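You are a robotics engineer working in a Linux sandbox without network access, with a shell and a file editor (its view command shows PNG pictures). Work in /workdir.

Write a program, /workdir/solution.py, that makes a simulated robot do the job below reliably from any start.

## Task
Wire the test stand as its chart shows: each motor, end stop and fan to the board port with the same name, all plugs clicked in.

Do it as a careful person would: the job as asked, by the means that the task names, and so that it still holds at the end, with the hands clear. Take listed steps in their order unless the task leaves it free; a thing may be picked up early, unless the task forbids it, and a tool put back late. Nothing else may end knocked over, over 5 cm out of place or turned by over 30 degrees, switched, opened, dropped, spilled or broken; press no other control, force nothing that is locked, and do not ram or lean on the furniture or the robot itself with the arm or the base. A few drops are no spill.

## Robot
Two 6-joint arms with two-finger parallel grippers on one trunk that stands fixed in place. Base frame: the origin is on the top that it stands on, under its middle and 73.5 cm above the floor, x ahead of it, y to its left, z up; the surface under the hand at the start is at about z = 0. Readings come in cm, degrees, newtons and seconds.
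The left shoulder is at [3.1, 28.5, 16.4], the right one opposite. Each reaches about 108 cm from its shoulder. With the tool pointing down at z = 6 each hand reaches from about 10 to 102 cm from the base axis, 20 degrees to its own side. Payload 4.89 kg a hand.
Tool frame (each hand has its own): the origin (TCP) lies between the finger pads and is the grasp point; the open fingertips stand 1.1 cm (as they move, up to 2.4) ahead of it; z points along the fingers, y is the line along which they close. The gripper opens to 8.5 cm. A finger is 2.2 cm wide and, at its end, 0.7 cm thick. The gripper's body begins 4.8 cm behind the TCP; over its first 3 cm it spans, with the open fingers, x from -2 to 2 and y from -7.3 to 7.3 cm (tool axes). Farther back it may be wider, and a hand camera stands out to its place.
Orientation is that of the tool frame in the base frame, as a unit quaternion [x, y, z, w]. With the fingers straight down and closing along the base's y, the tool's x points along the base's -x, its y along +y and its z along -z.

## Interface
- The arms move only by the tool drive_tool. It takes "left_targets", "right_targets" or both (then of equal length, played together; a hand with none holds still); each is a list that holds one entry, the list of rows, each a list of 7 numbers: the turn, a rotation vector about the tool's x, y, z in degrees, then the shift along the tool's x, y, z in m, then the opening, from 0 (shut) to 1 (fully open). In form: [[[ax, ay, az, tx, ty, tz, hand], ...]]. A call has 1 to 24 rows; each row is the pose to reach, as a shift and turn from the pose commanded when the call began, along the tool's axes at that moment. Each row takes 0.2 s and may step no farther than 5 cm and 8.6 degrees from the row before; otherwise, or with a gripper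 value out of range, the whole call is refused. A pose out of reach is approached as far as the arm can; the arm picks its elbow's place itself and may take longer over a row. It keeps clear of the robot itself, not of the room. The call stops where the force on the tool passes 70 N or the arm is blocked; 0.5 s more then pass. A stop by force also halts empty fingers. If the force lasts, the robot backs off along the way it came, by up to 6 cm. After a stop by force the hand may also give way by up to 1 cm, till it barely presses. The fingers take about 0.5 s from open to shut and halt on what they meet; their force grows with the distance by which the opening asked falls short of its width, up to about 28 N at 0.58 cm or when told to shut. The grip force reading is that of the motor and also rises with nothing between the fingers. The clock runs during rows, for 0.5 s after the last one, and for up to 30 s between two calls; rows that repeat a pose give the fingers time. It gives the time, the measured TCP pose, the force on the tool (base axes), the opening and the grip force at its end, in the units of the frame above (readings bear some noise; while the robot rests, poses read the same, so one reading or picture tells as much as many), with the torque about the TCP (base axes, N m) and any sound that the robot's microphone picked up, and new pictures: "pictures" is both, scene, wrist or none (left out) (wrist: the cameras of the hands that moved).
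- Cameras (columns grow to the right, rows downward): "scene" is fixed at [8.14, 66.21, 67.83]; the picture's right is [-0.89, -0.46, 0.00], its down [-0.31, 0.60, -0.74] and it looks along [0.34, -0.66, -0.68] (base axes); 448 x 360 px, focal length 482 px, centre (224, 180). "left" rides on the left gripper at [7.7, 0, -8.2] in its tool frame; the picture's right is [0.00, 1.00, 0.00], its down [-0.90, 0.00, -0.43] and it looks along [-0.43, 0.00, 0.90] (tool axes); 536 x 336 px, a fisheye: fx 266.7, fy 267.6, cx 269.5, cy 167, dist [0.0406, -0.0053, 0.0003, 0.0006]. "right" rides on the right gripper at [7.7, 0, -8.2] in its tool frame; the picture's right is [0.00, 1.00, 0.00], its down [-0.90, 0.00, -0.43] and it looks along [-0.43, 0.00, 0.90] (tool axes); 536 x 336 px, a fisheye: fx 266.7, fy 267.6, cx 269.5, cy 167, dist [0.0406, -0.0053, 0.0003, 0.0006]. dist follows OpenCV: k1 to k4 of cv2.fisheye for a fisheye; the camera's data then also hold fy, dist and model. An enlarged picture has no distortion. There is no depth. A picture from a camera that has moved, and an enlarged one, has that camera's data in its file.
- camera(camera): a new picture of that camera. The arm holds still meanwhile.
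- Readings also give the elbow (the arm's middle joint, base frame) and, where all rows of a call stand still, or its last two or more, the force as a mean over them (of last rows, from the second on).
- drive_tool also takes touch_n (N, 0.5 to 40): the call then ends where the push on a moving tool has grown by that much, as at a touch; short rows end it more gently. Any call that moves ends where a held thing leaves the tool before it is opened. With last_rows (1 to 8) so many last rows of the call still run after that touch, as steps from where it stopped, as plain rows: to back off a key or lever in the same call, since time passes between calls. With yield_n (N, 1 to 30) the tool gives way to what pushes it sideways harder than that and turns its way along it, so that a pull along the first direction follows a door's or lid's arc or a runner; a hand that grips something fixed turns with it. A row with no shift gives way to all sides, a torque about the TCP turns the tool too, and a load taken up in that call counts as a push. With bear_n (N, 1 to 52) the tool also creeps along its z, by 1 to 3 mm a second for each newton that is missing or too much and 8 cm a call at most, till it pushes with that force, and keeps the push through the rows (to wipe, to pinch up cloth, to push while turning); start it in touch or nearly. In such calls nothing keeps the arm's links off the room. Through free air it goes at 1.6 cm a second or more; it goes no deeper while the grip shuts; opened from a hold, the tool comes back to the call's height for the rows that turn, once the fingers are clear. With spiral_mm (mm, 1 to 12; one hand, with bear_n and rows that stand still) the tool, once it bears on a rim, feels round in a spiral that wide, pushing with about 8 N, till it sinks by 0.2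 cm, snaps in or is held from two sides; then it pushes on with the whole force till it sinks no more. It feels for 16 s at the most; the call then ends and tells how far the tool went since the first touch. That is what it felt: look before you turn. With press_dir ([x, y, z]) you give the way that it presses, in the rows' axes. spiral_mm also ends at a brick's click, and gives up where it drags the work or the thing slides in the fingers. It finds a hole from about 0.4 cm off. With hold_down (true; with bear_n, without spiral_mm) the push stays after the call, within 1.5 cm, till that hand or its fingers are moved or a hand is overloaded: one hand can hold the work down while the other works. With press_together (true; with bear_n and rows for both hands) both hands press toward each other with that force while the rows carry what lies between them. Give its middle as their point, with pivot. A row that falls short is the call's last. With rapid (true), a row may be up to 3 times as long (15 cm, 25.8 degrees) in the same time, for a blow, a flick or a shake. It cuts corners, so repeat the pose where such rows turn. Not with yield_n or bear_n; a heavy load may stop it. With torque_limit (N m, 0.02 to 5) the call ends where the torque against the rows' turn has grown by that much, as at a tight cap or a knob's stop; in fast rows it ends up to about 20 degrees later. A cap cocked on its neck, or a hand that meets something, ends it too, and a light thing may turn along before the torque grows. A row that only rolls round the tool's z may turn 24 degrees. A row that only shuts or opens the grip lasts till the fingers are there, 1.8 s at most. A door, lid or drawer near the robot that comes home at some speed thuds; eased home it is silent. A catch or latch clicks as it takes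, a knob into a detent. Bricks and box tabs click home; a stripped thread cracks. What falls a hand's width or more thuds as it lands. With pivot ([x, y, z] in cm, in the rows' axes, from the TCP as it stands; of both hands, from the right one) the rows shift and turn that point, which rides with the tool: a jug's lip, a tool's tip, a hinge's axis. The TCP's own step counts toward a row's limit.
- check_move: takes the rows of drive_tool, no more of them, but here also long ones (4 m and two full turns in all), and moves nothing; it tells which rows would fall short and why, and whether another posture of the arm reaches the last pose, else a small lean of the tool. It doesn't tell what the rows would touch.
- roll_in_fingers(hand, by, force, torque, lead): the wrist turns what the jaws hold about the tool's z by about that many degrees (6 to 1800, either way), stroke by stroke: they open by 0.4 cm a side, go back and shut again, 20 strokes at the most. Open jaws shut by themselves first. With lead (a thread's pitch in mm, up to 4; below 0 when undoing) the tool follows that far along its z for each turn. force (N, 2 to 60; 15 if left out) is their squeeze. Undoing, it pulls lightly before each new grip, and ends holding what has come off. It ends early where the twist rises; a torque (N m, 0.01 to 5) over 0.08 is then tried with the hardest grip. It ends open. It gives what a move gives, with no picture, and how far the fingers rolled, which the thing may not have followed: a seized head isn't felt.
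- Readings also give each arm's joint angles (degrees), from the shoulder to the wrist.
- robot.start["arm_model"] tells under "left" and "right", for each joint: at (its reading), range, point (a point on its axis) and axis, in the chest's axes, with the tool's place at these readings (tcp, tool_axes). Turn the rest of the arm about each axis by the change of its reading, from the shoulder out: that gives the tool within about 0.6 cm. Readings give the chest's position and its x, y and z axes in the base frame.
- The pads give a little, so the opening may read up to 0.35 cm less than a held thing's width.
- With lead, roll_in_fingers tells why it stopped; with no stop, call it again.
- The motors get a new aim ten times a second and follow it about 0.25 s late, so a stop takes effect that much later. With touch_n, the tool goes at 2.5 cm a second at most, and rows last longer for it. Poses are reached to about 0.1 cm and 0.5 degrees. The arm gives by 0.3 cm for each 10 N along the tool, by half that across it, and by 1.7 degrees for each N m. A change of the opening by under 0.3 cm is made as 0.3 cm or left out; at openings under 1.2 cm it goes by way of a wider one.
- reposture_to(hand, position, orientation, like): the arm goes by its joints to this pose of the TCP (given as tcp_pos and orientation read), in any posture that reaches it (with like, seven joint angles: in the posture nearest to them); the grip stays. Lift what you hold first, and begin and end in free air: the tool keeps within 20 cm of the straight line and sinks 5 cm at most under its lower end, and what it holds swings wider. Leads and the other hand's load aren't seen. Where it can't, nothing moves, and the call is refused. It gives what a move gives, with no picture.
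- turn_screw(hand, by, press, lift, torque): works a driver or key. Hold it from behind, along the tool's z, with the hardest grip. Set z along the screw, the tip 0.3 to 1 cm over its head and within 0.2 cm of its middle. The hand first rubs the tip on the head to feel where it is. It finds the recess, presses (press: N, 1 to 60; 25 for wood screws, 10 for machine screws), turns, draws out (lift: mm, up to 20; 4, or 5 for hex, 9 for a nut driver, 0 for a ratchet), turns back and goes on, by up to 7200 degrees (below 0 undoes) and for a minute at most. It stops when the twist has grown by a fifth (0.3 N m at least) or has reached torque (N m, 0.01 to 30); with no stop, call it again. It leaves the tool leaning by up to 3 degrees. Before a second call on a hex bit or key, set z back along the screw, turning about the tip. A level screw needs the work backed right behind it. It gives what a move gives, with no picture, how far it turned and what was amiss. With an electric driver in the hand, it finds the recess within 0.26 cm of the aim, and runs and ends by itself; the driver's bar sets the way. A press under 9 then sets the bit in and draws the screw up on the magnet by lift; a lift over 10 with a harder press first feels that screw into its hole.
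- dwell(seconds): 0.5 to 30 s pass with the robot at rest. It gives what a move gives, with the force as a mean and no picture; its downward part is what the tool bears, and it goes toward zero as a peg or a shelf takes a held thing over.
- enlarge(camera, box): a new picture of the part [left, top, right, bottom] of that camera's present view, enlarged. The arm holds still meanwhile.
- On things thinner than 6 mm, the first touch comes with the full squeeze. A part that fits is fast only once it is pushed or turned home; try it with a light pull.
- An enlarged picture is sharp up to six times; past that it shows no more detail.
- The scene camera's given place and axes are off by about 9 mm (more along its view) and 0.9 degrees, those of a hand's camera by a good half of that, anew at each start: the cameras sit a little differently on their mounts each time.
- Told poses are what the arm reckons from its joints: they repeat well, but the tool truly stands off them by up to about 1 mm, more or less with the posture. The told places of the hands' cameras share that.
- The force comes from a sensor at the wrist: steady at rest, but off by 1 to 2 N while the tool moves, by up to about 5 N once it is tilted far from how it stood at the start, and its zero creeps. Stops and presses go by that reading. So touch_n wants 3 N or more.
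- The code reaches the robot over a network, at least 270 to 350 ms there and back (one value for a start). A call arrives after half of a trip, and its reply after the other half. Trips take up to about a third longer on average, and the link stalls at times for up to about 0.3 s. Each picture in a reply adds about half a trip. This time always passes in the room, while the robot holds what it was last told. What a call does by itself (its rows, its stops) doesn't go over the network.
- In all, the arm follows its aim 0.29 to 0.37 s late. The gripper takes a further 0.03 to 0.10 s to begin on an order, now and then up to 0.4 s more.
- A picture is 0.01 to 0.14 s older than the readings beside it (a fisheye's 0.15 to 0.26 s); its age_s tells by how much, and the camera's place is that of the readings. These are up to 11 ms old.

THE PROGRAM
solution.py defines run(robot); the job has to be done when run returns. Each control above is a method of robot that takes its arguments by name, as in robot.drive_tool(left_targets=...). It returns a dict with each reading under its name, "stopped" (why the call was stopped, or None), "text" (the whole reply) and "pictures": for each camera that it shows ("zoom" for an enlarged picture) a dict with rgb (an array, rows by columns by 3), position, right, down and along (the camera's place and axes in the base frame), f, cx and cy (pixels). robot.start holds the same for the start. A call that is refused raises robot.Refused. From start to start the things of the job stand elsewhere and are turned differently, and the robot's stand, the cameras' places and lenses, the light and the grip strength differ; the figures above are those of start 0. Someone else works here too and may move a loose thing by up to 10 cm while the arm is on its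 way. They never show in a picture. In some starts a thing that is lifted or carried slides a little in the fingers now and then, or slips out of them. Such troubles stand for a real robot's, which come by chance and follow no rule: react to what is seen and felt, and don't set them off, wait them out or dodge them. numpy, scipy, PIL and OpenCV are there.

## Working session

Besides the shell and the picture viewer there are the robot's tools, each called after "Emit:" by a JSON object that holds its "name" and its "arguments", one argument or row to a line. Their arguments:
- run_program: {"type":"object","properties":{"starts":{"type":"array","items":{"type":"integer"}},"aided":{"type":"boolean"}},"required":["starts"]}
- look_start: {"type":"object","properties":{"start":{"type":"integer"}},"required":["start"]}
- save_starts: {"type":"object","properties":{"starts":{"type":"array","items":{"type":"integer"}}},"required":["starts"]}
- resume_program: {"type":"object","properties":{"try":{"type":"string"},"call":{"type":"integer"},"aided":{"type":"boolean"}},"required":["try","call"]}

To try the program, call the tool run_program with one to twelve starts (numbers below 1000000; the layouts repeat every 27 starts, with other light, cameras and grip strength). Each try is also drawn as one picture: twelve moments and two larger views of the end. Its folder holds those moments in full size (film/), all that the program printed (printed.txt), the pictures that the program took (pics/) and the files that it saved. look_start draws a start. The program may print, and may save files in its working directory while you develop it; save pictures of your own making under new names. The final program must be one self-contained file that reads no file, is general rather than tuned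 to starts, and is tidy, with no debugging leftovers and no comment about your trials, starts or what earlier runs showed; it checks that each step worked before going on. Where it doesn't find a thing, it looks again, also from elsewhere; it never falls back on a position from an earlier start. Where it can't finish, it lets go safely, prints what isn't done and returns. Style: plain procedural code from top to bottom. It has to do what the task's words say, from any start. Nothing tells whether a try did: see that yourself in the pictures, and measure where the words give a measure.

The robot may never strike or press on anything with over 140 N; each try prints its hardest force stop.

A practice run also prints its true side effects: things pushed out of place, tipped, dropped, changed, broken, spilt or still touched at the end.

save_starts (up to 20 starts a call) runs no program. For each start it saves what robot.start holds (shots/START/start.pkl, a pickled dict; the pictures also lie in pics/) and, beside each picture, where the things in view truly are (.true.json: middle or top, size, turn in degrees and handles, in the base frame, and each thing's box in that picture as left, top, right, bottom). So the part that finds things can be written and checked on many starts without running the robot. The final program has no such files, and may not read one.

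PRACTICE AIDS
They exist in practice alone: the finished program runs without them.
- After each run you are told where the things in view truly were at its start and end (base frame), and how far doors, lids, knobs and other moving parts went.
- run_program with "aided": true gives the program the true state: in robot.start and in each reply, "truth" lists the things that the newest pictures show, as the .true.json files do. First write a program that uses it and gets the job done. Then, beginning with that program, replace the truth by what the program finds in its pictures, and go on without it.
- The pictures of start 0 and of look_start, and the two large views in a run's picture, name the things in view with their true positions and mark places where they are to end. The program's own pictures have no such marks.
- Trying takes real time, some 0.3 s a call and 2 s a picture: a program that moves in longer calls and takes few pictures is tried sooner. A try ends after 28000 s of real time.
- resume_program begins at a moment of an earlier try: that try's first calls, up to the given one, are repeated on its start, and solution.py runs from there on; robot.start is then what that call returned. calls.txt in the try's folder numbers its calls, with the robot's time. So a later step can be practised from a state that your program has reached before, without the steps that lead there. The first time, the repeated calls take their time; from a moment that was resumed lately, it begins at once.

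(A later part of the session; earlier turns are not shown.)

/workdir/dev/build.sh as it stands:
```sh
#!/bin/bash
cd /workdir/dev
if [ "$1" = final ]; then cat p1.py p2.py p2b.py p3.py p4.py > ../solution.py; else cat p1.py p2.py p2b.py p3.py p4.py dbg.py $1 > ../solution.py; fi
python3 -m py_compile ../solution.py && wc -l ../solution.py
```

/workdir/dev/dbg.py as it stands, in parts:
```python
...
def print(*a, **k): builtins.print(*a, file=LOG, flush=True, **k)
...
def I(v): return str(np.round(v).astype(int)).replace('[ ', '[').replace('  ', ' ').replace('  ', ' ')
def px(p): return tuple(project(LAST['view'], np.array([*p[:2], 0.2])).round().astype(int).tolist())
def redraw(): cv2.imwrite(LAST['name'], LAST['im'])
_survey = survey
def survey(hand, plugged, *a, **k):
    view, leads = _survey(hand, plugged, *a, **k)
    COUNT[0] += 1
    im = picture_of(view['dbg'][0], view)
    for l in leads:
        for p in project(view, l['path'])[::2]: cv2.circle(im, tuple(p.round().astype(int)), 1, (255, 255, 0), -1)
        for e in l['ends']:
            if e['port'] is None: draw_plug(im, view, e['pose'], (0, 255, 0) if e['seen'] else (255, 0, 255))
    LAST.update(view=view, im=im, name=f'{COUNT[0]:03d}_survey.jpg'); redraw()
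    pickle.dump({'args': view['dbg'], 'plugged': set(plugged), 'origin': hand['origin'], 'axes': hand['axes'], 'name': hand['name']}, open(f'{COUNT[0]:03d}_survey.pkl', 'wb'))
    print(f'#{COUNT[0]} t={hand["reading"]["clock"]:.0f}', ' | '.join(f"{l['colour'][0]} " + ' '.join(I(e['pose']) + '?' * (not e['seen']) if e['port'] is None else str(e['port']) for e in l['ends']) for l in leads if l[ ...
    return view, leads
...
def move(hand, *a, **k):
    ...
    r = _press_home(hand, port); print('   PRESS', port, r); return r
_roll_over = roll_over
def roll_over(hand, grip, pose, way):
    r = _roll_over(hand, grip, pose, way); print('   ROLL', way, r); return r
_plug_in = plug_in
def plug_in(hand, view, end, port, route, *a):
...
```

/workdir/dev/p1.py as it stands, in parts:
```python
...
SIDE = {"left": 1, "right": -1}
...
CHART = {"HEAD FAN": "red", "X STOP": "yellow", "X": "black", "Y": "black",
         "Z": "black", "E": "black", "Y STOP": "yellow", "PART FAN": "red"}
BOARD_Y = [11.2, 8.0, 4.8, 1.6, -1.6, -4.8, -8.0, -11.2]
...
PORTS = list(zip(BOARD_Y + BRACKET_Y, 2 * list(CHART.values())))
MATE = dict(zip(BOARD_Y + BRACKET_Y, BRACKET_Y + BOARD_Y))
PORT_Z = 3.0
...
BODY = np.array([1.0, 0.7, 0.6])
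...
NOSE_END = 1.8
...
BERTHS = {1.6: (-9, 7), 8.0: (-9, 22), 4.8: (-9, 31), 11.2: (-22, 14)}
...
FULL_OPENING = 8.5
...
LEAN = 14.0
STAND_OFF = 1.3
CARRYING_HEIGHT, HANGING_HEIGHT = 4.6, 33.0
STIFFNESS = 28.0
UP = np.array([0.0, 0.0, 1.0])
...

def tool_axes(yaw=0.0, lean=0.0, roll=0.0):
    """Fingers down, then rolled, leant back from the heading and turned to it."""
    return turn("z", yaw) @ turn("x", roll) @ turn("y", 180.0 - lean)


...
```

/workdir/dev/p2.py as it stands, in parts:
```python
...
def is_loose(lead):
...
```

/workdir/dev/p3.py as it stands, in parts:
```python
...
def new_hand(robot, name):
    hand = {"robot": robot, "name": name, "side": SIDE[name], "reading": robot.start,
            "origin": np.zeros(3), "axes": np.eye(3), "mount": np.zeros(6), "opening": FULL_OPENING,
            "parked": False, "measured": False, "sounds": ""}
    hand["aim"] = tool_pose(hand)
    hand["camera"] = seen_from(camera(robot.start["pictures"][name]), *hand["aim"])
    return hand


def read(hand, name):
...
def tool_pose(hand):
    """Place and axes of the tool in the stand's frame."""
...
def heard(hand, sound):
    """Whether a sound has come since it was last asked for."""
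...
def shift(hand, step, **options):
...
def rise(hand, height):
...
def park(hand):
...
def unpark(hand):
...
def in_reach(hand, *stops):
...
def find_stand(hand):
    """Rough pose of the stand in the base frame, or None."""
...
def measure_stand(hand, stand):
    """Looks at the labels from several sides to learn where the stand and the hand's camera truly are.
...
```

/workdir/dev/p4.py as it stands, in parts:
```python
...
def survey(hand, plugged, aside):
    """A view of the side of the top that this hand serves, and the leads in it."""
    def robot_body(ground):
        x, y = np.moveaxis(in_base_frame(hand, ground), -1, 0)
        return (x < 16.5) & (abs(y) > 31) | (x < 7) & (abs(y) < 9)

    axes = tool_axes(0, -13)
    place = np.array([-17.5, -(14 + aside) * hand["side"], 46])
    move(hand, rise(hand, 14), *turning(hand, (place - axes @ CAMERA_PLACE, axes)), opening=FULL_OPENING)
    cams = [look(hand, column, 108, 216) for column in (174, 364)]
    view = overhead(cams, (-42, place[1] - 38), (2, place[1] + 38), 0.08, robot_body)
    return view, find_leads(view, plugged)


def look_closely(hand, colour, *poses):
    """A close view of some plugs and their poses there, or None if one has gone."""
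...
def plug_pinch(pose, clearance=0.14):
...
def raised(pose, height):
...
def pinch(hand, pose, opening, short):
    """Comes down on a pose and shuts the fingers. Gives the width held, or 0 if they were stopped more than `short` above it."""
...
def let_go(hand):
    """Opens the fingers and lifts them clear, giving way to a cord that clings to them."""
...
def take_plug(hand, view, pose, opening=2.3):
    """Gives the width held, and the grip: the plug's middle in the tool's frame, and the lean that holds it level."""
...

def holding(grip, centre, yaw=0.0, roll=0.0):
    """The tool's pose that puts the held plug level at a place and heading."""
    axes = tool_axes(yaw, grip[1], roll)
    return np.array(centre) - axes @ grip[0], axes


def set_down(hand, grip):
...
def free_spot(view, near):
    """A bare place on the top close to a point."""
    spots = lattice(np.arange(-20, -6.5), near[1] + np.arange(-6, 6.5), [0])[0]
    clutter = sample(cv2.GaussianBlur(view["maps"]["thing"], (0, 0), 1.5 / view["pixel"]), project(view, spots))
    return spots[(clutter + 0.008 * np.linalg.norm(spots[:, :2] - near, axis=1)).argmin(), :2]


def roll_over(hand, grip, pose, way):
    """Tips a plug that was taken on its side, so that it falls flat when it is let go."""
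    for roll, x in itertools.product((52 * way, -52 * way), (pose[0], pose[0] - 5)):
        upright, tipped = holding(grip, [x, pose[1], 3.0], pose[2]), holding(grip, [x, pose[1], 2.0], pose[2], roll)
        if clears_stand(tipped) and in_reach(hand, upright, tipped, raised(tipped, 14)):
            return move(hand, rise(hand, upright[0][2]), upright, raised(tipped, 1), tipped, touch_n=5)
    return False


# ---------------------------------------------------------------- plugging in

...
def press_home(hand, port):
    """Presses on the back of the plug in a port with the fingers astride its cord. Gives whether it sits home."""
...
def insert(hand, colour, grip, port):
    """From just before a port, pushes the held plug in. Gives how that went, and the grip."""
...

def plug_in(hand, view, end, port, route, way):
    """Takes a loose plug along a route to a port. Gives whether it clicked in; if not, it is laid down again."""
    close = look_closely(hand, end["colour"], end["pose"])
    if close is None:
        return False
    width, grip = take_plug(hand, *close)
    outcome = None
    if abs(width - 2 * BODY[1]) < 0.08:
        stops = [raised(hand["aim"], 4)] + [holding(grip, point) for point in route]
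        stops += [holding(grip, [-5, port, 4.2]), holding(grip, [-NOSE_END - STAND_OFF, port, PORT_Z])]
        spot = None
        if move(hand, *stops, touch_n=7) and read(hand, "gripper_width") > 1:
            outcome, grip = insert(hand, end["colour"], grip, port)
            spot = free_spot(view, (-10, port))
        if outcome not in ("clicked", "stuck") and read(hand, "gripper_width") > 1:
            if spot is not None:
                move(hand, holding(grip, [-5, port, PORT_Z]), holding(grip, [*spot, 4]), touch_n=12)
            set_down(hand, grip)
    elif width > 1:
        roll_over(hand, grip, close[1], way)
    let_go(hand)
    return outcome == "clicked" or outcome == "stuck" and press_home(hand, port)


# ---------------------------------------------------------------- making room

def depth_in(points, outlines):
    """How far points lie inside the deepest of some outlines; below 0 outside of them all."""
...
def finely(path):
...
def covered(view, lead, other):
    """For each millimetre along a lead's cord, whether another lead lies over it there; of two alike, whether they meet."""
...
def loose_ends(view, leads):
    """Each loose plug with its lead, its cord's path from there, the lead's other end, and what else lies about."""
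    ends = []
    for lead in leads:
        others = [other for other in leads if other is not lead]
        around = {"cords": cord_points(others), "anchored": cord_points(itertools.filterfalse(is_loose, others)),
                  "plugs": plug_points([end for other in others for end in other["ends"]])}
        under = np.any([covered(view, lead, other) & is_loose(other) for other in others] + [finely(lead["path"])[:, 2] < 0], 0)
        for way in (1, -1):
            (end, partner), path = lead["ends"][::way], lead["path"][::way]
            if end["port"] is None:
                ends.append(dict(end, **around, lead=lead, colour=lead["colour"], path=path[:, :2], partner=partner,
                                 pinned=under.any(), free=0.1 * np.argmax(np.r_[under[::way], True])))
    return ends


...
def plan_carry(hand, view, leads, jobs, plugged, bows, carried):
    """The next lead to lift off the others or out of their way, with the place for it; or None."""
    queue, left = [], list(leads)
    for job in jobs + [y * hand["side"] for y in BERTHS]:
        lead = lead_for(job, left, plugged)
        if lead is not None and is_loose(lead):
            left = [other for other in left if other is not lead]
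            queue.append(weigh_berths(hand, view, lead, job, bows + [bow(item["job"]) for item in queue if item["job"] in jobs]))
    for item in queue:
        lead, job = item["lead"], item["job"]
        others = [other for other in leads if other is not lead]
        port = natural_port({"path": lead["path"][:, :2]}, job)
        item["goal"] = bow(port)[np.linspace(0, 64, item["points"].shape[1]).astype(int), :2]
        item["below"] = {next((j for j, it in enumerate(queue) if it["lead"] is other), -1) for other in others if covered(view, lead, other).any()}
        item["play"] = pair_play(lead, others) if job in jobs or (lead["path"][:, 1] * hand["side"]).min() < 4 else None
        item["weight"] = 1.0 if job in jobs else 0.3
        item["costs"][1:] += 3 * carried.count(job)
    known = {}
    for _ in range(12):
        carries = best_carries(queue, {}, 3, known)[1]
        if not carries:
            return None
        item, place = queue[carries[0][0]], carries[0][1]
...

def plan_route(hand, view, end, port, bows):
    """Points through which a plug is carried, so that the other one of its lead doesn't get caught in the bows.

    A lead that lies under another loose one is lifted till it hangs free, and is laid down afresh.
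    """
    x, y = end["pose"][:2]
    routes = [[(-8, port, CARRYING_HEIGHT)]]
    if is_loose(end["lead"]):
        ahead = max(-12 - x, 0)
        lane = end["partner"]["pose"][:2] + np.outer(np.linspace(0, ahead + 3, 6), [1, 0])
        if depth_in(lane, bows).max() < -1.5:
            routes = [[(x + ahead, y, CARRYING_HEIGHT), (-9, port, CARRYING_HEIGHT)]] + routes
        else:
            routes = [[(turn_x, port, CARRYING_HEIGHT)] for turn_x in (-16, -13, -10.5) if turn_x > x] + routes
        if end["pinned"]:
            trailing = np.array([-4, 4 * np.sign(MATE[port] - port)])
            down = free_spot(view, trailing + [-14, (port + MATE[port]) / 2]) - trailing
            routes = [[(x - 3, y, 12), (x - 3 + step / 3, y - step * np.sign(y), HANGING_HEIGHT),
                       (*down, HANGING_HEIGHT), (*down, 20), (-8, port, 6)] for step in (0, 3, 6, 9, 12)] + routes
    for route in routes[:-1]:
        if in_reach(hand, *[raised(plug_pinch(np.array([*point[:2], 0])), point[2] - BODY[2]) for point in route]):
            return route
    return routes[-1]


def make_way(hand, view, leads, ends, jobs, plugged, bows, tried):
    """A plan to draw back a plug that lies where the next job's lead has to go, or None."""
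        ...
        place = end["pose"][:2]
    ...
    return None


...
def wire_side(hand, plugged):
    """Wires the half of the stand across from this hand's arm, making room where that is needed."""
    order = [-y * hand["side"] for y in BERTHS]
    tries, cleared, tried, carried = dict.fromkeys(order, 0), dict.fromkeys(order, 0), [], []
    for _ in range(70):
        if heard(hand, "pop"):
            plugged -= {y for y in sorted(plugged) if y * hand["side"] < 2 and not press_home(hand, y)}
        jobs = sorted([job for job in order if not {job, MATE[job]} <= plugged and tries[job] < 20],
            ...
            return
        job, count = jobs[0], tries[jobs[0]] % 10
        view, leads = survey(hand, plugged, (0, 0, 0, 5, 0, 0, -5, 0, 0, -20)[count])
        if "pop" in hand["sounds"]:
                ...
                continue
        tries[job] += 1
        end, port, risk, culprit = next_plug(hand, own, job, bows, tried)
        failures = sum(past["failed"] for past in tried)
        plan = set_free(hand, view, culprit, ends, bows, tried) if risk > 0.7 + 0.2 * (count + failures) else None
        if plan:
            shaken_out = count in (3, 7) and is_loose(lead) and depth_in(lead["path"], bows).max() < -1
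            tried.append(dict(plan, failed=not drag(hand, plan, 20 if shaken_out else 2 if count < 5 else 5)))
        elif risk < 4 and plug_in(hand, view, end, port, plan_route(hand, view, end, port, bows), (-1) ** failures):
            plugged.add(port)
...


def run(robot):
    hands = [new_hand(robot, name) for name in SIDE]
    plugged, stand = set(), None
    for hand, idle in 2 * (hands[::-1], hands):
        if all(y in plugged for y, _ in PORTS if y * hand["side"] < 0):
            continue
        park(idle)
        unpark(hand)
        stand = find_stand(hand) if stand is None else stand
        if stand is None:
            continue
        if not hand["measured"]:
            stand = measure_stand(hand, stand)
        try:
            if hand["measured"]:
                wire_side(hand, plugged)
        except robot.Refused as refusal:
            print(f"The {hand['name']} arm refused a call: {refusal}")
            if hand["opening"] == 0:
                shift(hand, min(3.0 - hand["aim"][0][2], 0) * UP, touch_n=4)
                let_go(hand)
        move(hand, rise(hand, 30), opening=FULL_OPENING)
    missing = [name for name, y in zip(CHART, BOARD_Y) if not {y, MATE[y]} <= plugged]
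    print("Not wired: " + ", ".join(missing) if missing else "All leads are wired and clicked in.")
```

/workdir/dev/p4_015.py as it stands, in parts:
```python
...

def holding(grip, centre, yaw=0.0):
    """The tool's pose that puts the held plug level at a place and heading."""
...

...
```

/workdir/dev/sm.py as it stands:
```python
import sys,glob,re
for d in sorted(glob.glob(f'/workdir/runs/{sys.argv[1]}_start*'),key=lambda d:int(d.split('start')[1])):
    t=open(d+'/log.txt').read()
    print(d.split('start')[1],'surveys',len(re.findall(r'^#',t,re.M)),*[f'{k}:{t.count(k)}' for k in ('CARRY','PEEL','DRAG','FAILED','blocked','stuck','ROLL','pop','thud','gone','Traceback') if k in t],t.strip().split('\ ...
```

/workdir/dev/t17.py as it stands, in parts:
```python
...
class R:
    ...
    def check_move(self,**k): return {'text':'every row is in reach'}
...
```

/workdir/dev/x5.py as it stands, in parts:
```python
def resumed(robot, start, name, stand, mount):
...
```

View /workdir/v/a.png

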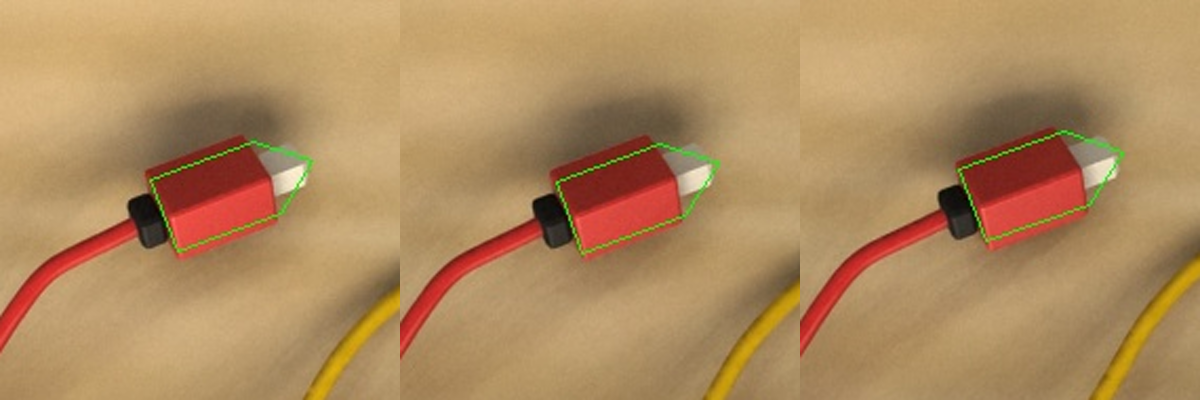

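```bash
cd /workdir/dev; python3 - <<'E'
import re
s=open('p4.py').read()
def rep(a,b,n=1):
    global s
    assert s.count(a)==n,(a,s.count(a))
    s=s.replace(a,b)
rep('''place = np.array([-17.5, -(14 + aside) * hand["side"], 46])''','''place = np.array([-17.5, (14 + aside) * hand["half"], 46])''')
rep('''"""A view of the side of the top that this hand serves, and the leads in it."""''','''"""A view of the half of the top that this hand serves, and the leads in it."""''')
# drop roll_over
a=s.index('def roll_over'); b=s.index('# ---------------------------------------------------------------- plugging in')
s=s[:a]+s[b:]
a=s.index('def plug_in('); b=s.index('# ---------------------------------------------------------------- making room')
s=s[:a]+'''def bring_home(hand, view, colour, grip, port, route):
    """Takes the held plug along a route to a port. Gives whether it clicked in; if not, it is laid down again."""
    stops = [holding(grip, point) for point in route + [(-5, port, 4.2), (-NOSE_END - STAND_OFF, port, PORT_Z)]]
    outcome, spot = None, None
    if move(hand, rise(hand, 6), *stops, touch_n=7) and read(hand, "gripper_width") > 1:
        outcome, grip = insert(hand, colour, grip, port)
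        spot = free_spot(view, (-10, port))
    if outcome not in ("clicked", "stuck") and read(hand, "gripper_width") > 1:
        if spot is not None:
            move(hand, holding(grip, [-5, port, PORT_Z]), holding(grip, [*spot, 4]), touch_n=12)
        set_down(hand, grip)
    let_go(hand)
    return outcome == "clicked" or outcome == "stuck" and press_home(hand, port)


def plug_in(hand, view, end, port, route):
    """Picks up a loose plug and puts it in a port. Gives whether it clicked in."""
    close = look_closely(hand, end["colour"], end["pose"])
    if close is None:
        return False
    width, grip = take_plug(hand, *close)
    if abs(width - 2 * BODY[1]) < 0.08:
        return bring_home(hand, view, end["colour"], grip, port, route)
    let_go(hand)
    return False


def plug_afresh(hand, view, colour, port, route):
    """Pulls a plug out of its port and brings it back by a route. Gives whether the port has its plug after that."""
    width = pinch(hand, plug_pinch(np.array([-BODY[0], port, 0]), PORT_Z - BODY[2] + 0.14), 2.3, 0.3)
    for _ in range(14 if abs(width - 2 * BODY[1]) < 0.08 else 0):
        place, axes = tool_pose(hand)
        shift(hand, np.array([-0.25, 0, 0]), pace=0.5)
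        if heard(hand, "pop"):
            grip = ([-BODY[0], port, PORT_Z] - place) @ axes * [1, 0, 1], LEAN
            shift(hand, np.array([-2.0, 0, 0]), pace=1.0)
            return bring_home(hand, view, colour, grip, port, route)
        if place[0] < -BODY[0] - 1.7:
            break
    let_go(hand)
    return press_home(hand, port)


'''+s[b:]
rep('''        under = np.any([covered(view, lead, other) & is_loose(other) for other in others] + [finely(lead["path"])[:, 2] < 0], 0)
''','''        under = np.any([covered(view, lead, other) for other in others] + [finely(lead["path"])[:, 2] < 0], 0)
''') if False else None
rep('''pinned=under.any(), free=0.1 * np.argmax(np.r_[under[::way], True])))''','''pinned=any(covered(view, lead, other).any() for other in others),
                                 free=0.1 * np.argmax(np.r_[under[::way], True])))''')
rep('''for job in jobs + [y * hand["side"] for y in BERTHS]:''','''for job in jobs + [-y * hand["half"] for y in BERTHS]:''')
rep('''(lead["path"][:, 1] * hand["side"]).min() < 4 else None''','''(lead["path"][:, 1] * hand["half"]).max() > -4 else None''')
a=s.index('def plan_route('); b=s.index('def make_way(')
s=s[:a]+'''def hanging_routes(view, x, y, port):
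    """Ways to a port on which a lead is lifted till it hangs free, and is laid down afresh; the best one first."""
    trailing = np.array([-4, 4 * np.sign(MATE[port] - port)])
    down = free_spot(view, trailing + [-14, (port + MATE[port]) / 2]) - trailing
    return [[(x - 3, y, 12), (x - 3 + step / 3, y - step * np.sign(y), height), (*down, min(height, 36)), (*down, 20), (-8, port, 6)]
            for height in HANGING_HEIGHTS for step in (0, 4, 8, 12)]


def first_in_reach(hand, routes):
    for route in routes[:-1]:
        if in_reach(hand, *[raised(plug_pinch(np.array([*point[:2], 0])), point[2] - BODY[2]) for point in route]):
            return route
    return routes[-1]


def plan_route(hand, view, end, port, bows):
    """Points through which a plug is carried, so that the other one of its lead gets neither caught nor twisted."""
    x, y, yaw = end["pose"]
    routes = [[(-8, port, CARRYING_HEIGHT)]]
    if is_loose(end["lead"]):
        ahead = max(-12 - x, 0)
        lane = end["partner"]["pose"][:2] + np.outer(np.linspace(0, ahead + 3, 6), [1, 0])
        if depth_in(lane, bows).max() < -1.5:
            routes = [[(x + ahead, y, CARRYING_HEIGHT), (-9, port, CARRYING_HEIGHT)]] + routes
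        else:
            routes = [[(turn_x, port, CARRYING_HEIGHT)] for turn_x in (-16, -13, -10.5) if turn_x > x] + routes
        if end["pinned"] or abs(yaw) > 80:
            routes = hanging_routes(view, x, y, port) + routes
    return first_in_reach(hand, routes)


'''+s[b:]
rep('''    """Wires the half of the stand across from this hand's arm, making room where that is needed."""
    order = [-y * hand["side"] for y in BERTHS]
    tries, cleared, tried, carried = dict.fromkeys(order, 0), dict.fromkeys(order, 0), [], []
''','''    """Wires the half of the stand that this hand serves, making room where that is needed."""
    order = [y * hand["half"] for y in BERTHS]
    tries, cleared, tried, carried, job = dict.fromkeys(order, 0), dict.fromkeys(order, 0), [], [], None
''')
rep('''if y * hand["side"] < 2 and not''','''if y * hand["half"] > -2 and not''')
rep('''        job, count = jobs[0], tries[jobs[0]] % 10
''','''        tried = tried if job == jobs[0] else []
        job, count = jobs[0], tries[jobs[0]] % 10
''')
rep('''        tries[job] += 1
        end, port, risk''','''        tries[job] += 1
        begun = own[0]["partner"]["port"]
        if begun is not None and count in (5, 9):
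            if not plug_afresh(hand, view, lead["colour"], begun, first_in_reach(hand, hanging_routes(view, -6, begun, begun))):
                plugged.remove(begun)
            tried = []
            continue
        end, port, risk''')
rep('''plan_route(hand, view, end, port, bows), (-1) ** failures):''','''plan_route(hand, view, end, port, bows)):''')
a=s.index('def run(robot)')
s=s[:a]+'''def run(robot):
    hands = {side: new_hand(robot, name) for name, side in SIDE.items()}
    plugged, stand = set(), None
    # Each half is served by the arm across from it, which has the most room there; the near arm tries what is left.
    for arm, half in itertools.product((-1, 1, -1), (1, -1)):
        if all(y in plugged for y, _ in PORTS if y * half > 0):
            continue
        hand = hands[arm * half]
        hand["half"] = half
        park(hands[-arm * half])
        unpark(hand)
        stand = find_stand(hand) if stand is None else stand
        if stand is None:
            continue
        if not hand["measured"]:
            stand = measure_stand(hand, stand)
        try:
            if hand["measured"]:
                wire_side(hand, plugged)
        except robot.Refused as refusal:
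            print(f"The {hand['name']} arm refused a call: {refusal}")
            if hand["opening"] == 0:
                shift(hand, min(3.0 - hand["aim"][0][2], 0) * UP, touch_n=4)
                let_go(hand)
        move(hand, rise(hand, 30), opening=FULL_OPENING)
    missing = [name for name, y in zip(CHART, BOARD_Y) if not {y, MATE[y]} <= plugged]
    print("Not wired: " + ", ".join(missing) if missing else "All leads are wired and clicked in.")
'''
open('p4.py','w').write(s)
s=open('p1.py').read()
rep('''CARRYING_HEIGHT, HANGING_HEIGHT = 4.6, 33.0''','''CARRYING_HEIGHT, HANGING_HEIGHTS = 4.6, (46, 40, 33)''')
rep('''def tool_axes(yaw=0.0, lean=0.0, roll=0.0):''','''def tool_axes(yaw=0.0, lean=0.0, roll=0.0):''')
open('p1.py','w').write(s)
s=open('p3.py').read()
rep('''"side": SIDE[name], "reading": robot.start,''','''"side": SIDE[name], "half": -SIDE[name], "reading": robot.start,''')
open('p3.py','w').write(s)
s=open('p4.py').read()
rep('''def holding(grip, centre, yaw=0.0, roll=0.0):''','''def holding(grip, centre, yaw=0.0):''')
rep('''axes = tool_axes(yaw, grip[1], roll)''','''axes = tool_axes(yaw, grip[1])''')
open('p4.py','w').write(s)
s=open('dbg.py').read()
a=s.index('_roll_over = '); b=s.index('_plug_in = ')
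s=s[:a]+'''_plug_afresh = plug_afresh
def plug_afresh(hand, view, colour, port, route):
    print('  AFRESH', colour, port, I(np.array(route[1])), I(np.array(route[2]))); r = _plug_afresh(hand, view, colour, port, route); print('   afresh', r); return r
'''+s[b:]
rep('''l['path'][:, 1].mean() * hand['side'] < 6''','''l['path'][:, 1].mean() * hand['half'] > -6''')
open('dbg.py','w').write(s)
E
sed -i "s/'ROLL'/'AFRESH'/" sm.py; grep -n "hand\[.side.\]" p*.py | grep -v -E 'p4_|p2_old'; awk '$2>225 && $2<236' ../runs/023_start29/calls.txt; awk '$2>1355 && $2<1362 || $2>1428 && $2<1434' ../runs/023_start50/calls.txt; sed -n 22,29p ../runs/023_start29/log.txt | cut -c1-150; sed -n 169,177p ../runs/023_start50/log.txt | cut -c1-150; ls ../shots | tr '\n' ' '
```

```text
p3.py:120:    side = hand["side"]
p3.py:152:            move(hand, rise(hand, 38), (np.array([x, y * hand["side"], 38.0]), tool_axes(0, lean)))
p3.py:165:    side = -hand["side"]
112 226.4 s drive_tool
113 229.7 s drive_tool
114 230.1 s enlarge
115 230.6 s enlarge
116 234.8 s check_move
117 235.1 s check_move
118 235.4 s check_move
805 1357.7 s drive_tool
806 1359.4 s drive_tool
807 1359.7 s enlarge
808 1360.2 s enlarge
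845 1430.6 s drive_tool
846 1430.9 s enlarge
847 1431.4 s enlarge
#11 t=230 b [-12 -3 -7] [-12 -5 -2] | b [-10 28 30] [-11 32 28] | r [-23 13 -4] [-23 12 2] | y [-13 24 -30] [-15 20 -32]
   job 8.0 0.0:[-15 20 -32]>8.0
  PEEL [-18 20 33] [-15 14 33]
  PLUG yellow [-15 20 -32] 8.0
   pinch 1.4 z2.71
   held 13 0.00,-0.08,0.00 p4 q0.82
   port -0.05,0.02 q0.90
   push clicked -0.08:0 0.11:2 0.26:7 0.38:10 0.63:9 0.88:10!snap 0.87:1 [-1.2 -0.4 -0.4]
#59 t=1359 r [-22 -12 103] [-18 -9 102]
   job -11.2 0.0:[-18 -9 102]>-30.4
  PLUG red [-18 -9 102] -30.4
   pinch 1.39 z2.76
   held 61 0.11,0.08,0.15 p7 q0.81
   held 62 0.00,-0.02,-0.07 p2 q0.82
   port 0.05,0.04 q0.94
   push clicked -0.13:1 0.10:3 0.24:7 0.37:9 0.56:10 0.83:12!snap 0.83:3 [-2.61 -1.49 -0.8 ]
#63 t=1431 r -30.4 [-23 -20 153]?
0 1 10 11 12 13 14 15 16 17 18 19 2 20 21 22 23 24 25 26 3 4 5 6 7 8 9 
```

Emit:
{"name": "save_starts", "arguments": {
  "starts": [29,50]
}}

```text
shots/29: start.pkl, pics/000_scene.true.json, pics/000_right.true.json, pics/000_left.true.json
shots/50: start.pkl, pics/000_scene.true.json, pics/000_right.true.json, pics/000_left.true.json
```

```bash
cd /workdir/dev; cat > res.sh <<'E'
#!/bin/bash
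# res.sh RUNDIR hand half plugged nsurveys [extra python line]
cd /workdir/dev
python3 - "$@" <<'P'
import sys,re
d,name,half,plugged,n=sys.argv[1:6]; extra=sys.argv[6] if len(sys.argv)>6 else ''
cal=[l for l in open(f'/workdir/runs/{d}/log.txt') if l.startswith('calibrate') and float(l.split()[-1])>0.8][0 if name=='right' else 1]
v=[[float(x) for x in g.split()] for g in re.findall(r'\[([^\]]*)\]',cal)]
src=open('x5.py').read().split('def run')[0]
src+=f'''
class Done(Exception): pass
_survey2 = survey
N = [0]
def survey(*a):
    r = _survey2(*a); N[0] += 1
    if N[0] >= {n}: raise Done
    return r
def run(robot):
    try:
        hand = resumed(robot, {d.split('start')[1]}, '{name}', {v[1]}, {v[2]+v[3]}); hand['half'] = {half}
        plugged = set({plugged})
        {extra}
        wire_side(hand, plugged); print('finished', sorted(plugged))
    except Done: pass
    except Exception: print(traceback.format_exc())
'''
open('x6.py','w').write(src)
P
./build.sh x6.py
E
chmod +x res.sh; ./res.sh 023_start29 right 1 '[1.6,16.4]' 3
```

```text
1531 ../solution.py
```

Emit:
{"name": "resume_program", "arguments": {
  "try": "023_start29",
  "call": 113
}}

```text
start 29: the program ran to its end; ended at 357 s after 54 calls; force stops 0; side effects: none; picture: runs/025_start29/film.png
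truly, at the start (base frame, cm): red fan lead middle [23.4, 11.6, 0.2]; red lead plug middle [33.0, 12.4, 0.6], turned -97.0 degrees; red lead plug middle [32.5, 8.6, 0.6], turned -97.0 degrees; yellow end stop lead middle [21.8, -15.9, 0.2]; yellow lead plug middle [30.8, -19.1, 0.6], turned -121.0 degrees; yellow lead plug middle [28.8, -22.4, 0.6], turned -121.0 degrees; black motor lead middle [28.6, 0.8, 0.2]; black lead plug middle [37.9, 3.1, 0.6], turned -87.0 degrees; black lead plug middle [38.1, -0.7, 0.6], turned -87.0 degrees; black motor lead middle [24.7, 23.3, 0.3]; black lead plug middle [32.1, 29.5, 0.6], turned -61.0 degrees; black lead plug middle [33.8, 26.1, 0.6], turned -60.0 degrees; black motor lead middle [20.9, -6.5, 0.2]; black lead plug middle [29.7, -2.6, 0.6], turned -77.0 degrees; black lead plug middle [30.5, -6.3, 0.6], turned -77.0 degrees; black motor lead middle [24.5, -31.1, 0.2]
truly, at the end (base frame, cm): red fan lead middle [10.8, 10.5, 0.2]; red lead plug middle [20.2, 11.2, 0.6], turned -92.0 degrees; red lead plug middle [20.2, 9.8, 0.6], turned -88.0 degrees; yellow end stop lead middle [21.8, -15.9, 0.2]; yellow lead plug middle [30.8, -19.1, 0.6], turned -121.0 degrees; yellow lead plug middle [28.8, -22.4, 0.6], turned -121.0 degrees; black motor lead middle [34.0, 6.7, 1.4]; black lead plug middle [42.6, 14.4, 3.0], turned -89.0 degrees; black lead plug middle [42.6, -0.4, 3.0], turned -90.0 degrees; black motor lead middle [25.7, 20.5, 0.2]; black lead plug middle [31.4, 27.9, 0.6], turned -50.0 degrees; black lead plug middle [33.6, 26.0, 0.6], turned -47.0 degrees; black motor lead middle [22.7, -5.9, 0.2]; black lead plug middle [32.0, -5.2, 0.6], turned -92.0 degrees; black lead plug middle [32.1, -6.7, 0.6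], turned -88.0 degrees; black motor lead middle [24.5, -31.1, 0.2]
```

```bash
cd /workdir; python3 dev/lg.py 025_start29 0 99 f | cut -c1-250; python3 dev/surv.py 025_start29 'slice(0,4)'
```

```text
#1 t=231 b [-12 -3 -7] [-12 -4 -2] | b [-11 32 28] [-10 28 28] | r [-23 12 2] [-23 13 -4] | y [-15 20 -32] [-13 24 -30] j8.0 0.0:[-15 20 -32]>8.0 PEEL [-18 20 46] [-15 14 36] Py [-15 20 -32] 8.0 w1.4 h3 0.00,-0.04,0.00 p4 q0.82 port -0.04,0.04 q0.89 
#4 t=318 b [-12 -3 -8] [-12 -4 -2] | b [-12 30 40] [-10 28 42] | r [-23 12 2] [-23 13 -5] | y [-23 21 110] 8.0 j8.0 2.0:[-23 21 110]>25.8 plan y [-23 21 110] c7k20 D [-20 10 100] [-17 1 30] w0.23
#5 t=356 b [-12 -3 2] [-12 -4 -2] | b [-10 28 42] [-12 30 40] | r [-23 13 -5] [-23 12 2] | y 8.0 [-16 11 96] 
```

View /workdir/v/a.png

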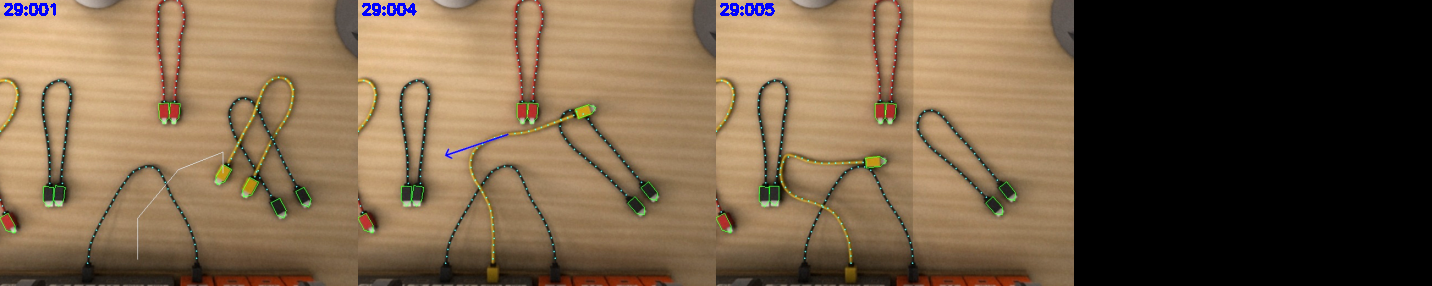

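```bash
cd /workdir/dev; sed -i 's/trailing = np.array(\[-4, 4 \* np.sign/trailing = np.array([-5, 5 * np.sign/; s/(0, 0), 1.5 \/ view\["pixel"\]), project(view, spots))/(0, 0), 2.2 \/ view["pixel"]), project(view, spots))/' p4.py; grep -n "trailing =\|clutter =" p4.py; ./res.sh 023_start50 left -1 '[1.6,16.4,8.0,25.8,4.8,21.2,11.2,30.4,-1.6,-16.4,-8.0,-25.8,-4.8,-21.2]' 5
```

```text
100:    clutter = sample(cv2.GaussianBlur(view["maps"]["thing"], (0, 0), 2.2 / view["pixel"]), project(view, spots))
567:    trailing = np.array([-5, 5 * np.sign(MATE[port] - port)])
1531 ../solution.py
```

Emit:
{"name": "resume_program", "arguments": {
  "try": "023_start50",
  "call": 806
}}

```text
start 50: the program ran to its end; ended at 1527 s after 99 calls; force stops 0; side effects: none; picture: runs/026_start50/film.png
truly, at the start (base frame, cm): red fan lead middle [25.1, -0.6, 0.2]; red lead plug middle [34.7, 0.7, 0.6], turned -94.0 degrees; red lead plug middle [34.4, -3.1, 0.6], turned -94.0 degrees; yellow end stop lead middle [19.9, -29.3, 0.4]; yellow lead plug middle [30.1, -31.2, 0.6], turned -109.0 degrees; yellow lead plug middle [27.0, -34.7, 0.6], turned -109.0 degrees; black motor lead middle [21.2, -8.6, 0.2]; black lead plug middle [30.6, -6.8, 0.6], turned -91.0 degrees; black lead plug middle [30.6, -10.6, 0.6], turned -91.0 degrees; black motor lead middle [29.6, 21.6, 0.2]; black lead plug middle [39.1, 20.1, 0.6], turned -111.0 degrees; black lead plug middle [37.7, 16.5, 0.6], turned -111.0 degrees; black motor lead middle [29.2, -18.5, 0.2]; black lead plug middle [37.6, -17.5, 0.6], turned -71.0 degrees; black lead plug middle [38.8, -21.0, 0.6], turned -71.0 degrees; black motor lead middle [24.9, -41.1, 0.2]
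truly, at the end (base frame, cm): red fan lead middle [34.6, 8.7, 1.7]; red lead plug middle [42.6, 18.4, 3.0], turned -90.0 degrees; red lead plug middle [42.6, -0.8, 3.0], turned -90.0 degrees; yellow end stop lead middle [34.4, -28.8, 1.5]; yellow lead plug middle [42.7, -20.0, 3.0], turned -89.0 degrees; yellow lead plug middle [42.6, -37.8, 3.0], turned -91.0 degrees; black motor lead middle [33.9, -3.1, 1.5]; black lead plug middle [42.6, 4.4, 3.0], turned -88.0 degrees; black lead plug middle [42.6, -10.4, 3.0], turned -91.0 degrees; black motor lead middle [34.1, 0.8, 1.6]; black lead plug middle [42.5, 9.2, 3.0], turned -88.0 degrees; black lead plug middle [42.6, -7.2, 3.0], turned -91.0 degrees; black motor lead middle [34.4, -19.8, 1.5]; black lead plug middle [42.6, -13.6, 3.0], turned -89.0 degrees; black lead plug middle [42.7, -28.4, 3.0], turned -90.0 degrees; black motor lead middle [34.1, -25.0, 1.7]
```

```bash
cd /workdir; ls runs | tail -3; python3 dev/lg.py 026_start50 0 99 f | cut -c1-300; python3 dev/surv.py 026_start50 'slice(0,4)'
```

```text
023_start70
025_start29
026_start50
#1 t=1361 r [-18 -9 102] [-22 -12 102] j-11.2 0.0:[-18 -9 102]>-30.4 Pr [-18 -9 102] -30.4 w1.39 h3 0.17,0.07,0.10 p6 q0.82 port 0.04,0.02 q0.96 clicked -0.11:1 0.16:3 0.28:7 0.40:9 0.67:10 0.85:12!snap 0.85:3
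#4 t=1431 r [-16 -22 160] -30.4 j-11.2 8.0:[-16 -22 160]>-11.2 plan r [-16 -22 160] c5k0 D [-16 -22 -20] [-19 -18 -90] w1.19
#5 t=1464 r -30.4 [-21 -20 138] j-11.2 8.0:[-21 -20 138]>-11.2 plan r [-21 -20 138] c5k4 D [-18 -22 -26] [-15 -26 -96] w0.23
#6 t=1496 r -30.4 [-17 -27 140] j-11.2 8.0:[-17 -27 140]>-11.2 plan r [-17 -27 140] c5k0 D [-17 -27 -40] [-13 -30 -110] w1.25
#7 t=1526 r [-13 -30 138] -30.4 
```

View /workdir/v/a.png

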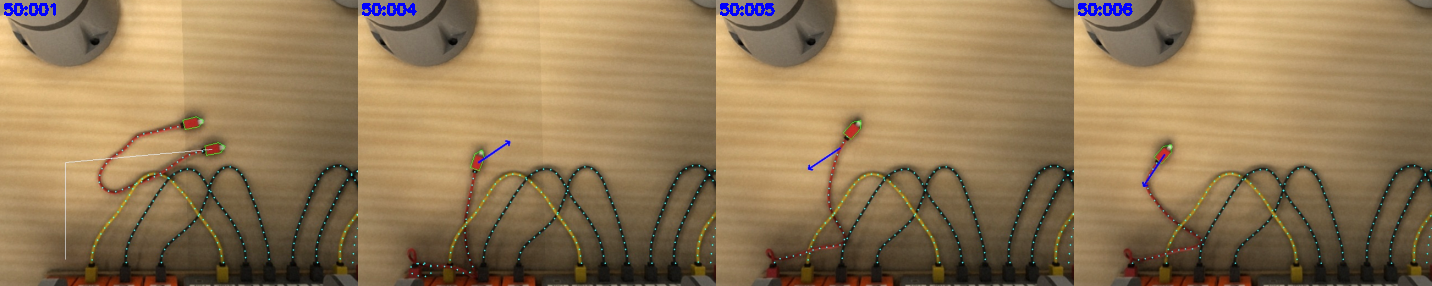

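```bash
cd /workdir/dev; python3 - <<'E'
s=open('p4.py').read()
a=s.index('    return [[(x - 3, y, 12), (x - 3 + step / 3'); b=s.index('def first_in_reach')
s=s[:a]+'''    return [[(x - 3, y, 12), (x - 3, np.clip(y, -limit, limit), height), (down[0], np.clip(down[1], -limit, limit), min(height, 36)),
             (*down, 20), (-8, port, 6)] for height, limit in HANGING_PLACES]


'''+s[b:]
open('p4.py','w').write(s)
s=open('p1.py').read()
s=s.replace('''CARRYING_HEIGHT, HANGING_HEIGHTS = 4.6, (46, 40, 33)''','''CARRYING_HEIGHT = 4.6
HANGING_PLACES = ((46, 30), (46, 20), (46, 14), (40, 14), (46, 8), (36, 8))''')
open('p1.py','w').write(s)
s=open('dbg.py').read()
s=s.replace('_plug_in = plug_in','''_first_in_reach = first_in_reach
def first_in_reach(hand, routes):
    r = _first_in_reach(hand, routes)
    if len(routes[0]) > 3 and len(r) < 3:
        stops = [raised(plug_pinch(np.array([*point[:2], 0])), point[2] - BODY[2]) for point in routes[5]]
        start, start_axes = hand["aim"]
        rows = [[*Rotation.from_matrix(start_axes.T @ axes).as_rotvec(degrees=True), *((place - start) @ start_axes / 100), 0.3] for place, axes in stops]
        print('   NOHANG', I(np.array(routes[5]).ravel()), hand["robot"].check_move(**{hand["name"] + "_targets": [np.array(rows).tolist()]})["text"][:400].replace('\\n', ' '))
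    return r
_plug_in = plug_in''')
open('dbg.py','w').write(s)
E
./res.sh 023_start50 left -1 '[1.6,16.4,8.0,25.8,4.8,21.2,11.2,30.4,-1.6,-16.4,-8.0,-25.8,-4.8,-21.2]' 4
```

```text
1541 ../solution.py
```

Emit:
{"name": "resume_program", "arguments": {
  "try": "023_start50",
  "call": 806
}}

```text
start 50: the program ran to its end; ended at 1494 s after 81 calls; force stops 0; side effects: none; picture: runs/027_start50/film.png
truly, at the start (base frame, cm): red fan lead middle [25.1, -0.6, 0.2]; red lead plug middle [34.7, 0.7, 0.6], turned -94.0 degrees; red lead plug middle [34.4, -3.1, 0.6], turned -94.0 degrees; yellow end stop lead middle [19.9, -29.3, 0.4]; yellow lead plug middle [30.1, -31.2, 0.6], turned -109.0 degrees; yellow lead plug middle [27.0, -34.7, 0.6], turned -109.0 degrees; black motor lead middle [21.2, -8.6, 0.2]; black lead plug middle [30.6, -6.8, 0.6], turned -91.0 degrees; black lead plug middle [30.6, -10.6, 0.6], turned -91.0 degrees; black motor lead middle [29.6, 21.6, 0.2]; black lead plug middle [39.1, 20.1, 0.6], turned -111.0 degrees; black lead plug middle [37.7, 16.5, 0.6], turned -111.0 degrees; black motor lead middle [29.2, -18.5, 0.2]; black lead plug middle [37.6, -17.5, 0.6], turned -71.0 degrees; black lead plug middle [38.8, -21.0, 0.6], turned -71.0 degrees; black motor lead middle [24.9, -41.1, 0.2]
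truly, at the end (base frame, cm): red fan lead middle [34.6, 8.7, 1.7]; red lead plug middle [42.6, 18.4, 3.0], turned -90.0 degrees; red lead plug middle [42.6, -0.8, 3.0], turned -90.0 degrees; yellow end stop lead middle [34.4, -28.9, 1.5]; yellow lead plug middle [42.7, -20.0, 3.0], turned -89.0 degrees; yellow lead plug middle [42.6, -37.8, 3.0], turned -91.0 degrees; black motor lead middle [33.9, -3.1, 1.5]; black lead plug middle [42.6, 4.4, 3.0], turned -88.0 degrees; black lead plug middle [42.6, -10.4, 3.0], turned -91.0 degrees; black motor lead middle [34.1, 0.8, 1.6]; black lead plug middle [42.5, 9.2, 3.0], turned -88.0 degrees; black lead plug middle [42.6, -7.2, 3.0], turned -91.0 degrees; black motor lead middle [34.4, -19.8, 1.5]; black lead plug middle [42.6, -13.6, 3.0], turned -89.0 degrees; black lead plug middle [42.7, -28.4, 3.0], turned -90.0 degrees; black motor lead middle [34.1, -25.0, 1.7]
```

```bash
cd /workdir; python3 dev/lg.py 027_start50 0 99 f | cut -c1-700; python3 dev/surv.py 027_start50 'slice(0,4)'
```

```text
#1 t=1361 r [-18 -9 102] [-22 -12 102] j-11.2 0.0:[-18 -9 102]>-30.4 NOHANG [-21 -9 12 -21 -8 36 -14 -8 36 -14 -22 20 -8 -30 6] left hand would fall short: row 4 (row 4: the arm would meet the other arm; short by 4.2 cm and 0.0 degrees; another posture of the arm reaches the last pose) Pr [-18 -9 102] -30.4 w1.39 h3 0.06,0.06,0.16 p7 q0.80 h4 0.06,0.03,-0.11 p1 q0.81 port 0.06,0.02 q0.94 clicked -0.16:1 0.11:3 0.25:6 0.35:9 0.56:10 0.82:10!snap 0.82:2
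#5 t=1433 r [-16 -23 158] -30.4 j-11.2 8.0:[-16 -23 158]>-11.2 plan r [-16 -23 158] c5k0 D [-16 -23 -22] [-11 -26 -92] w1.19
#6 t=1467 r -30.4 [-2 -27 -21]? j-11.2 14.0:[-2 -27 -21]>-11.2 plan r [-2 -27 -21] c14k22 D [-12 -24 55] [-17 -25 55] w0.0 XX
#7 t=1493 r -30.4 [-4 -26 -37]? 
```

```bash
cd /workdir/dev; python3 - <<'E'
s=open('p4.py').read()
a=s.index('def hanging_routes'); b=s.index('def first_in_reach')
s=s[:a]+'''def hanging_routes(view, x, y, port):
    """Ways to a port on which a lead is lifted till it hangs free, and is laid down afresh; the best one first."""
    trailing, routes = np.array([-5, 5 * np.sign(MATE[port] - port)]), []
    spot = free_spot(view, trailing + [-14, (port + MATE[port]) / 2]) - trailing
    for height, limit in itertools.product(HANGING_HEIGHTS, (30, 22, 18, 15, 12, 8)):
        up, down = np.clip([(x - 3, y), spot], [-20, -limit], [0, limit])
        routes.append([(x - 3, y, 12), (*up, height), (*down, min(height, 36)), (*down, 20), (-8, port, 6)])
    return routes


'''+s[b:]
open('p4.py','w').write(s)
s=open('p1.py').read()
s=s.replace('''CARRYING_HEIGHT = 4.6
HANGING_PLACES = ((46, 30), (46, 20), (46, 14), (40, 14), (46, 8), (36, 8))''','''CARRYING_HEIGHT, HANGING_HEIGHTS = 4.6, (46, 36)''')
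open('p1.py','w').write(s)
E
./res.sh 023_start50 left -1 '[1.6,16.4,8.0,25.8,4.8,21.2,11.2,30.4,-1.6,-16.4,-8.0,-25.8,-4.8,-21.2]' 5
```

```text
1542 ../solution.py
```

Emit:
{"name": "resume_program", "arguments": {
  "try": "023_start50",
  "call": 806
}}

```text
start 50: the program ran to its end; ended at 1583 s after 111 calls; force stops 0; side effects: none; picture: runs/028_start50/film.png
truly, at the start (base frame, cm): red fan lead middle [25.1, -0.6, 0.2]; red lead plug middle [34.7, 0.7, 0.6], turned -94.0 degrees; red lead plug middle [34.4, -3.1, 0.6], turned -94.0 degrees; yellow end stop lead middle [19.9, -29.3, 0.4]; yellow lead plug middle [30.1, -31.2, 0.6], turned -109.0 degrees; yellow lead plug middle [27.0, -34.7, 0.6], turned -109.0 degrees; black motor lead middle [21.2, -8.6, 0.2]; black lead plug middle [30.6, -6.8, 0.6], turned -91.0 degrees; black lead plug middle [30.6, -10.6, 0.6], turned -91.0 degrees; black motor lead middle [29.6, 21.6, 0.2]; black lead plug middle [39.1, 20.1, 0.6], turned -111.0 degrees; black lead plug middle [37.7, 16.5, 0.6], turned -111.0 degrees; black motor lead middle [29.2, -18.5, 0.2]; black lead plug middle [37.6, -17.5, 0.6], turned -71.0 degrees; black lead plug middle [38.8, -21.0, 0.6], turned -71.0 degrees; black motor lead middle [24.9, -41.1, 0.2]
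truly, at the end (base frame, cm): red fan lead middle [34.6, 8.7, 1.7]; red lead plug middle [42.6, 18.4, 3.0], turned -90.0 degrees; red lead plug middle [42.6, -0.8, 3.0], turned -90.0 degrees; yellow end stop lead middle [34.4, -28.5, 1.8]; yellow lead plug middle [42.7, -20.0, 3.0], turned -89.0 degrees; yellow lead plug middle [42.6, -37.8, 3.0], turned -92.0 degrees; black motor lead middle [33.9, -3.1, 1.5]; black lead plug middle [42.6, 4.4, 3.0], turned -88.0 degrees; black lead plug middle [42.6, -10.4, 3.0], turned -91.0 degrees; black motor lead middle [34.1, 0.8, 1.6]; black lead plug middle [42.5, 9.2, 3.0], turned -88.0 degrees; black lead plug middle [42.6, -7.2, 3.0], turned -91.0 degrees; black motor lead middle [34.4, -19.8, 1.5]; black lead plug middle [42.6, -13.6, 3.0], turned -89.0 degrees; black lead plug middle [42.7, -28.4, 3.0], turned -90.0 degrees; black motor lead middle [34.2, -24.9, 1.7]
```

```bash
cd /workdir; python3 dev/lg.py 028_start50 0 99 f | cut -c1-500; python3 dev/surv.py 028_start50 'slice(0,4)'
```

```text
#1 t=1361 r [-18 -9 102] [-22 -12 102] j-11.2 0.0:[-18 -9 102]>-30.4 PEEL [-20 -9 46] [-14 -15 36] Pr [-18 -9 102] -30.4 w1.39 h3 0.06,0.09,0.11 p5 q0.83 port 0.05,0.03 q0.96 clicked -0.08:2 0.10:5 0.20:7 0.30:10 0.60:10!snap 0.60:3
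#4 t=1448 r -30.4 [-18 -18 130] j-11.2 8.0:[-18 -18 130]>-11.2 plan r [-18 -18 130] c3k0 D [-18 -18 -50] [-21 -13 -120] w1.85
#5 t=1483 r -30.4 [-21 -13 118] j-11.2 8.0:[-21 -13 118]>-11.2 plan r [-21 -13 118] c4k4 D [-19 -16 -62] [-19 -22 -132] w0.2
#6 t=1518 r -30.4 [-18 -19 95] j-11.2 0.6:[-18 -19 95]>-11.2 Pr [-18 -19 95] -11.2 w1.39 h8 0.06,0.12,0.16 p3 q0.79 port 0.07,0.10 q0.92 blocked -0.02:1 0.08:5 0.09:11 0.09:18 0.08:2 h9 0.00,-0.04,-0.31 p3 q0.80 port 0.05,0.06 q0.93 clicked -0.05:1 0.14:4 0.24:8 0.39:13 0.69:12!snap 0.69:-1 finished [-30.4, -25.8, -21.2, -16.4, -11.2, -8.0, -4.8, -1.6, 1.6, 4.8, 8.0, 11.2, 16.4, 21.2, 25.8, 30.4] 
```

View /workdir/v/a.png

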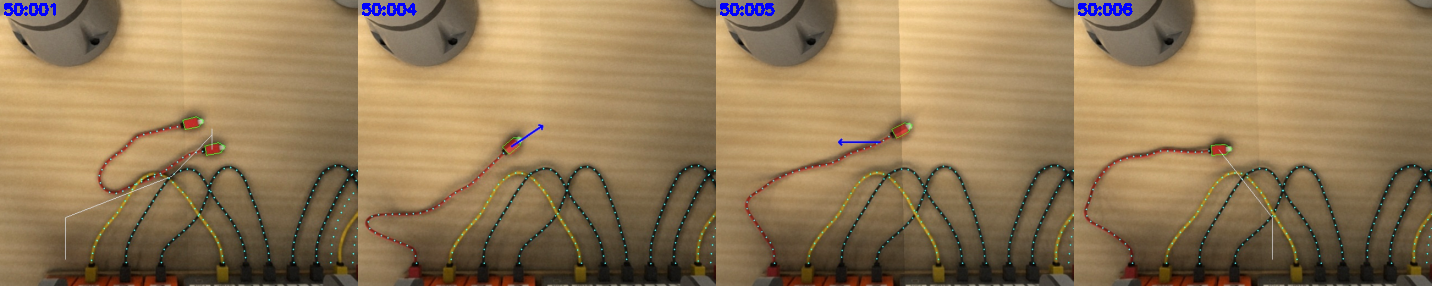

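```bash
cd /workdir/dev; ./res.sh 023_start50 left -1 '[1.6,16.4,8.0,25.8,4.8,21.2,11.2,30.4,-1.6,-16.4,-8.0,-25.8,-4.8,-21.2]' 8 "view, leads = survey(hand, plugged, 0); end = max([e for e in loose_ends(view, leads) if e['colour']=='red'], key=lambda e: e['pose'][0]); plug_in(hand, view, end, -30.4, [(-16,-30.4,4.6)]); plugged.add(-30.4); view, leads = survey(hand, plugged, 0); plug_afresh(hand, view, 'red', -30.4, first_in_reach(hand, hanging_routes(view, -6, -30.4, -30.4)))"
```

```text
1542 ../solution.py
```

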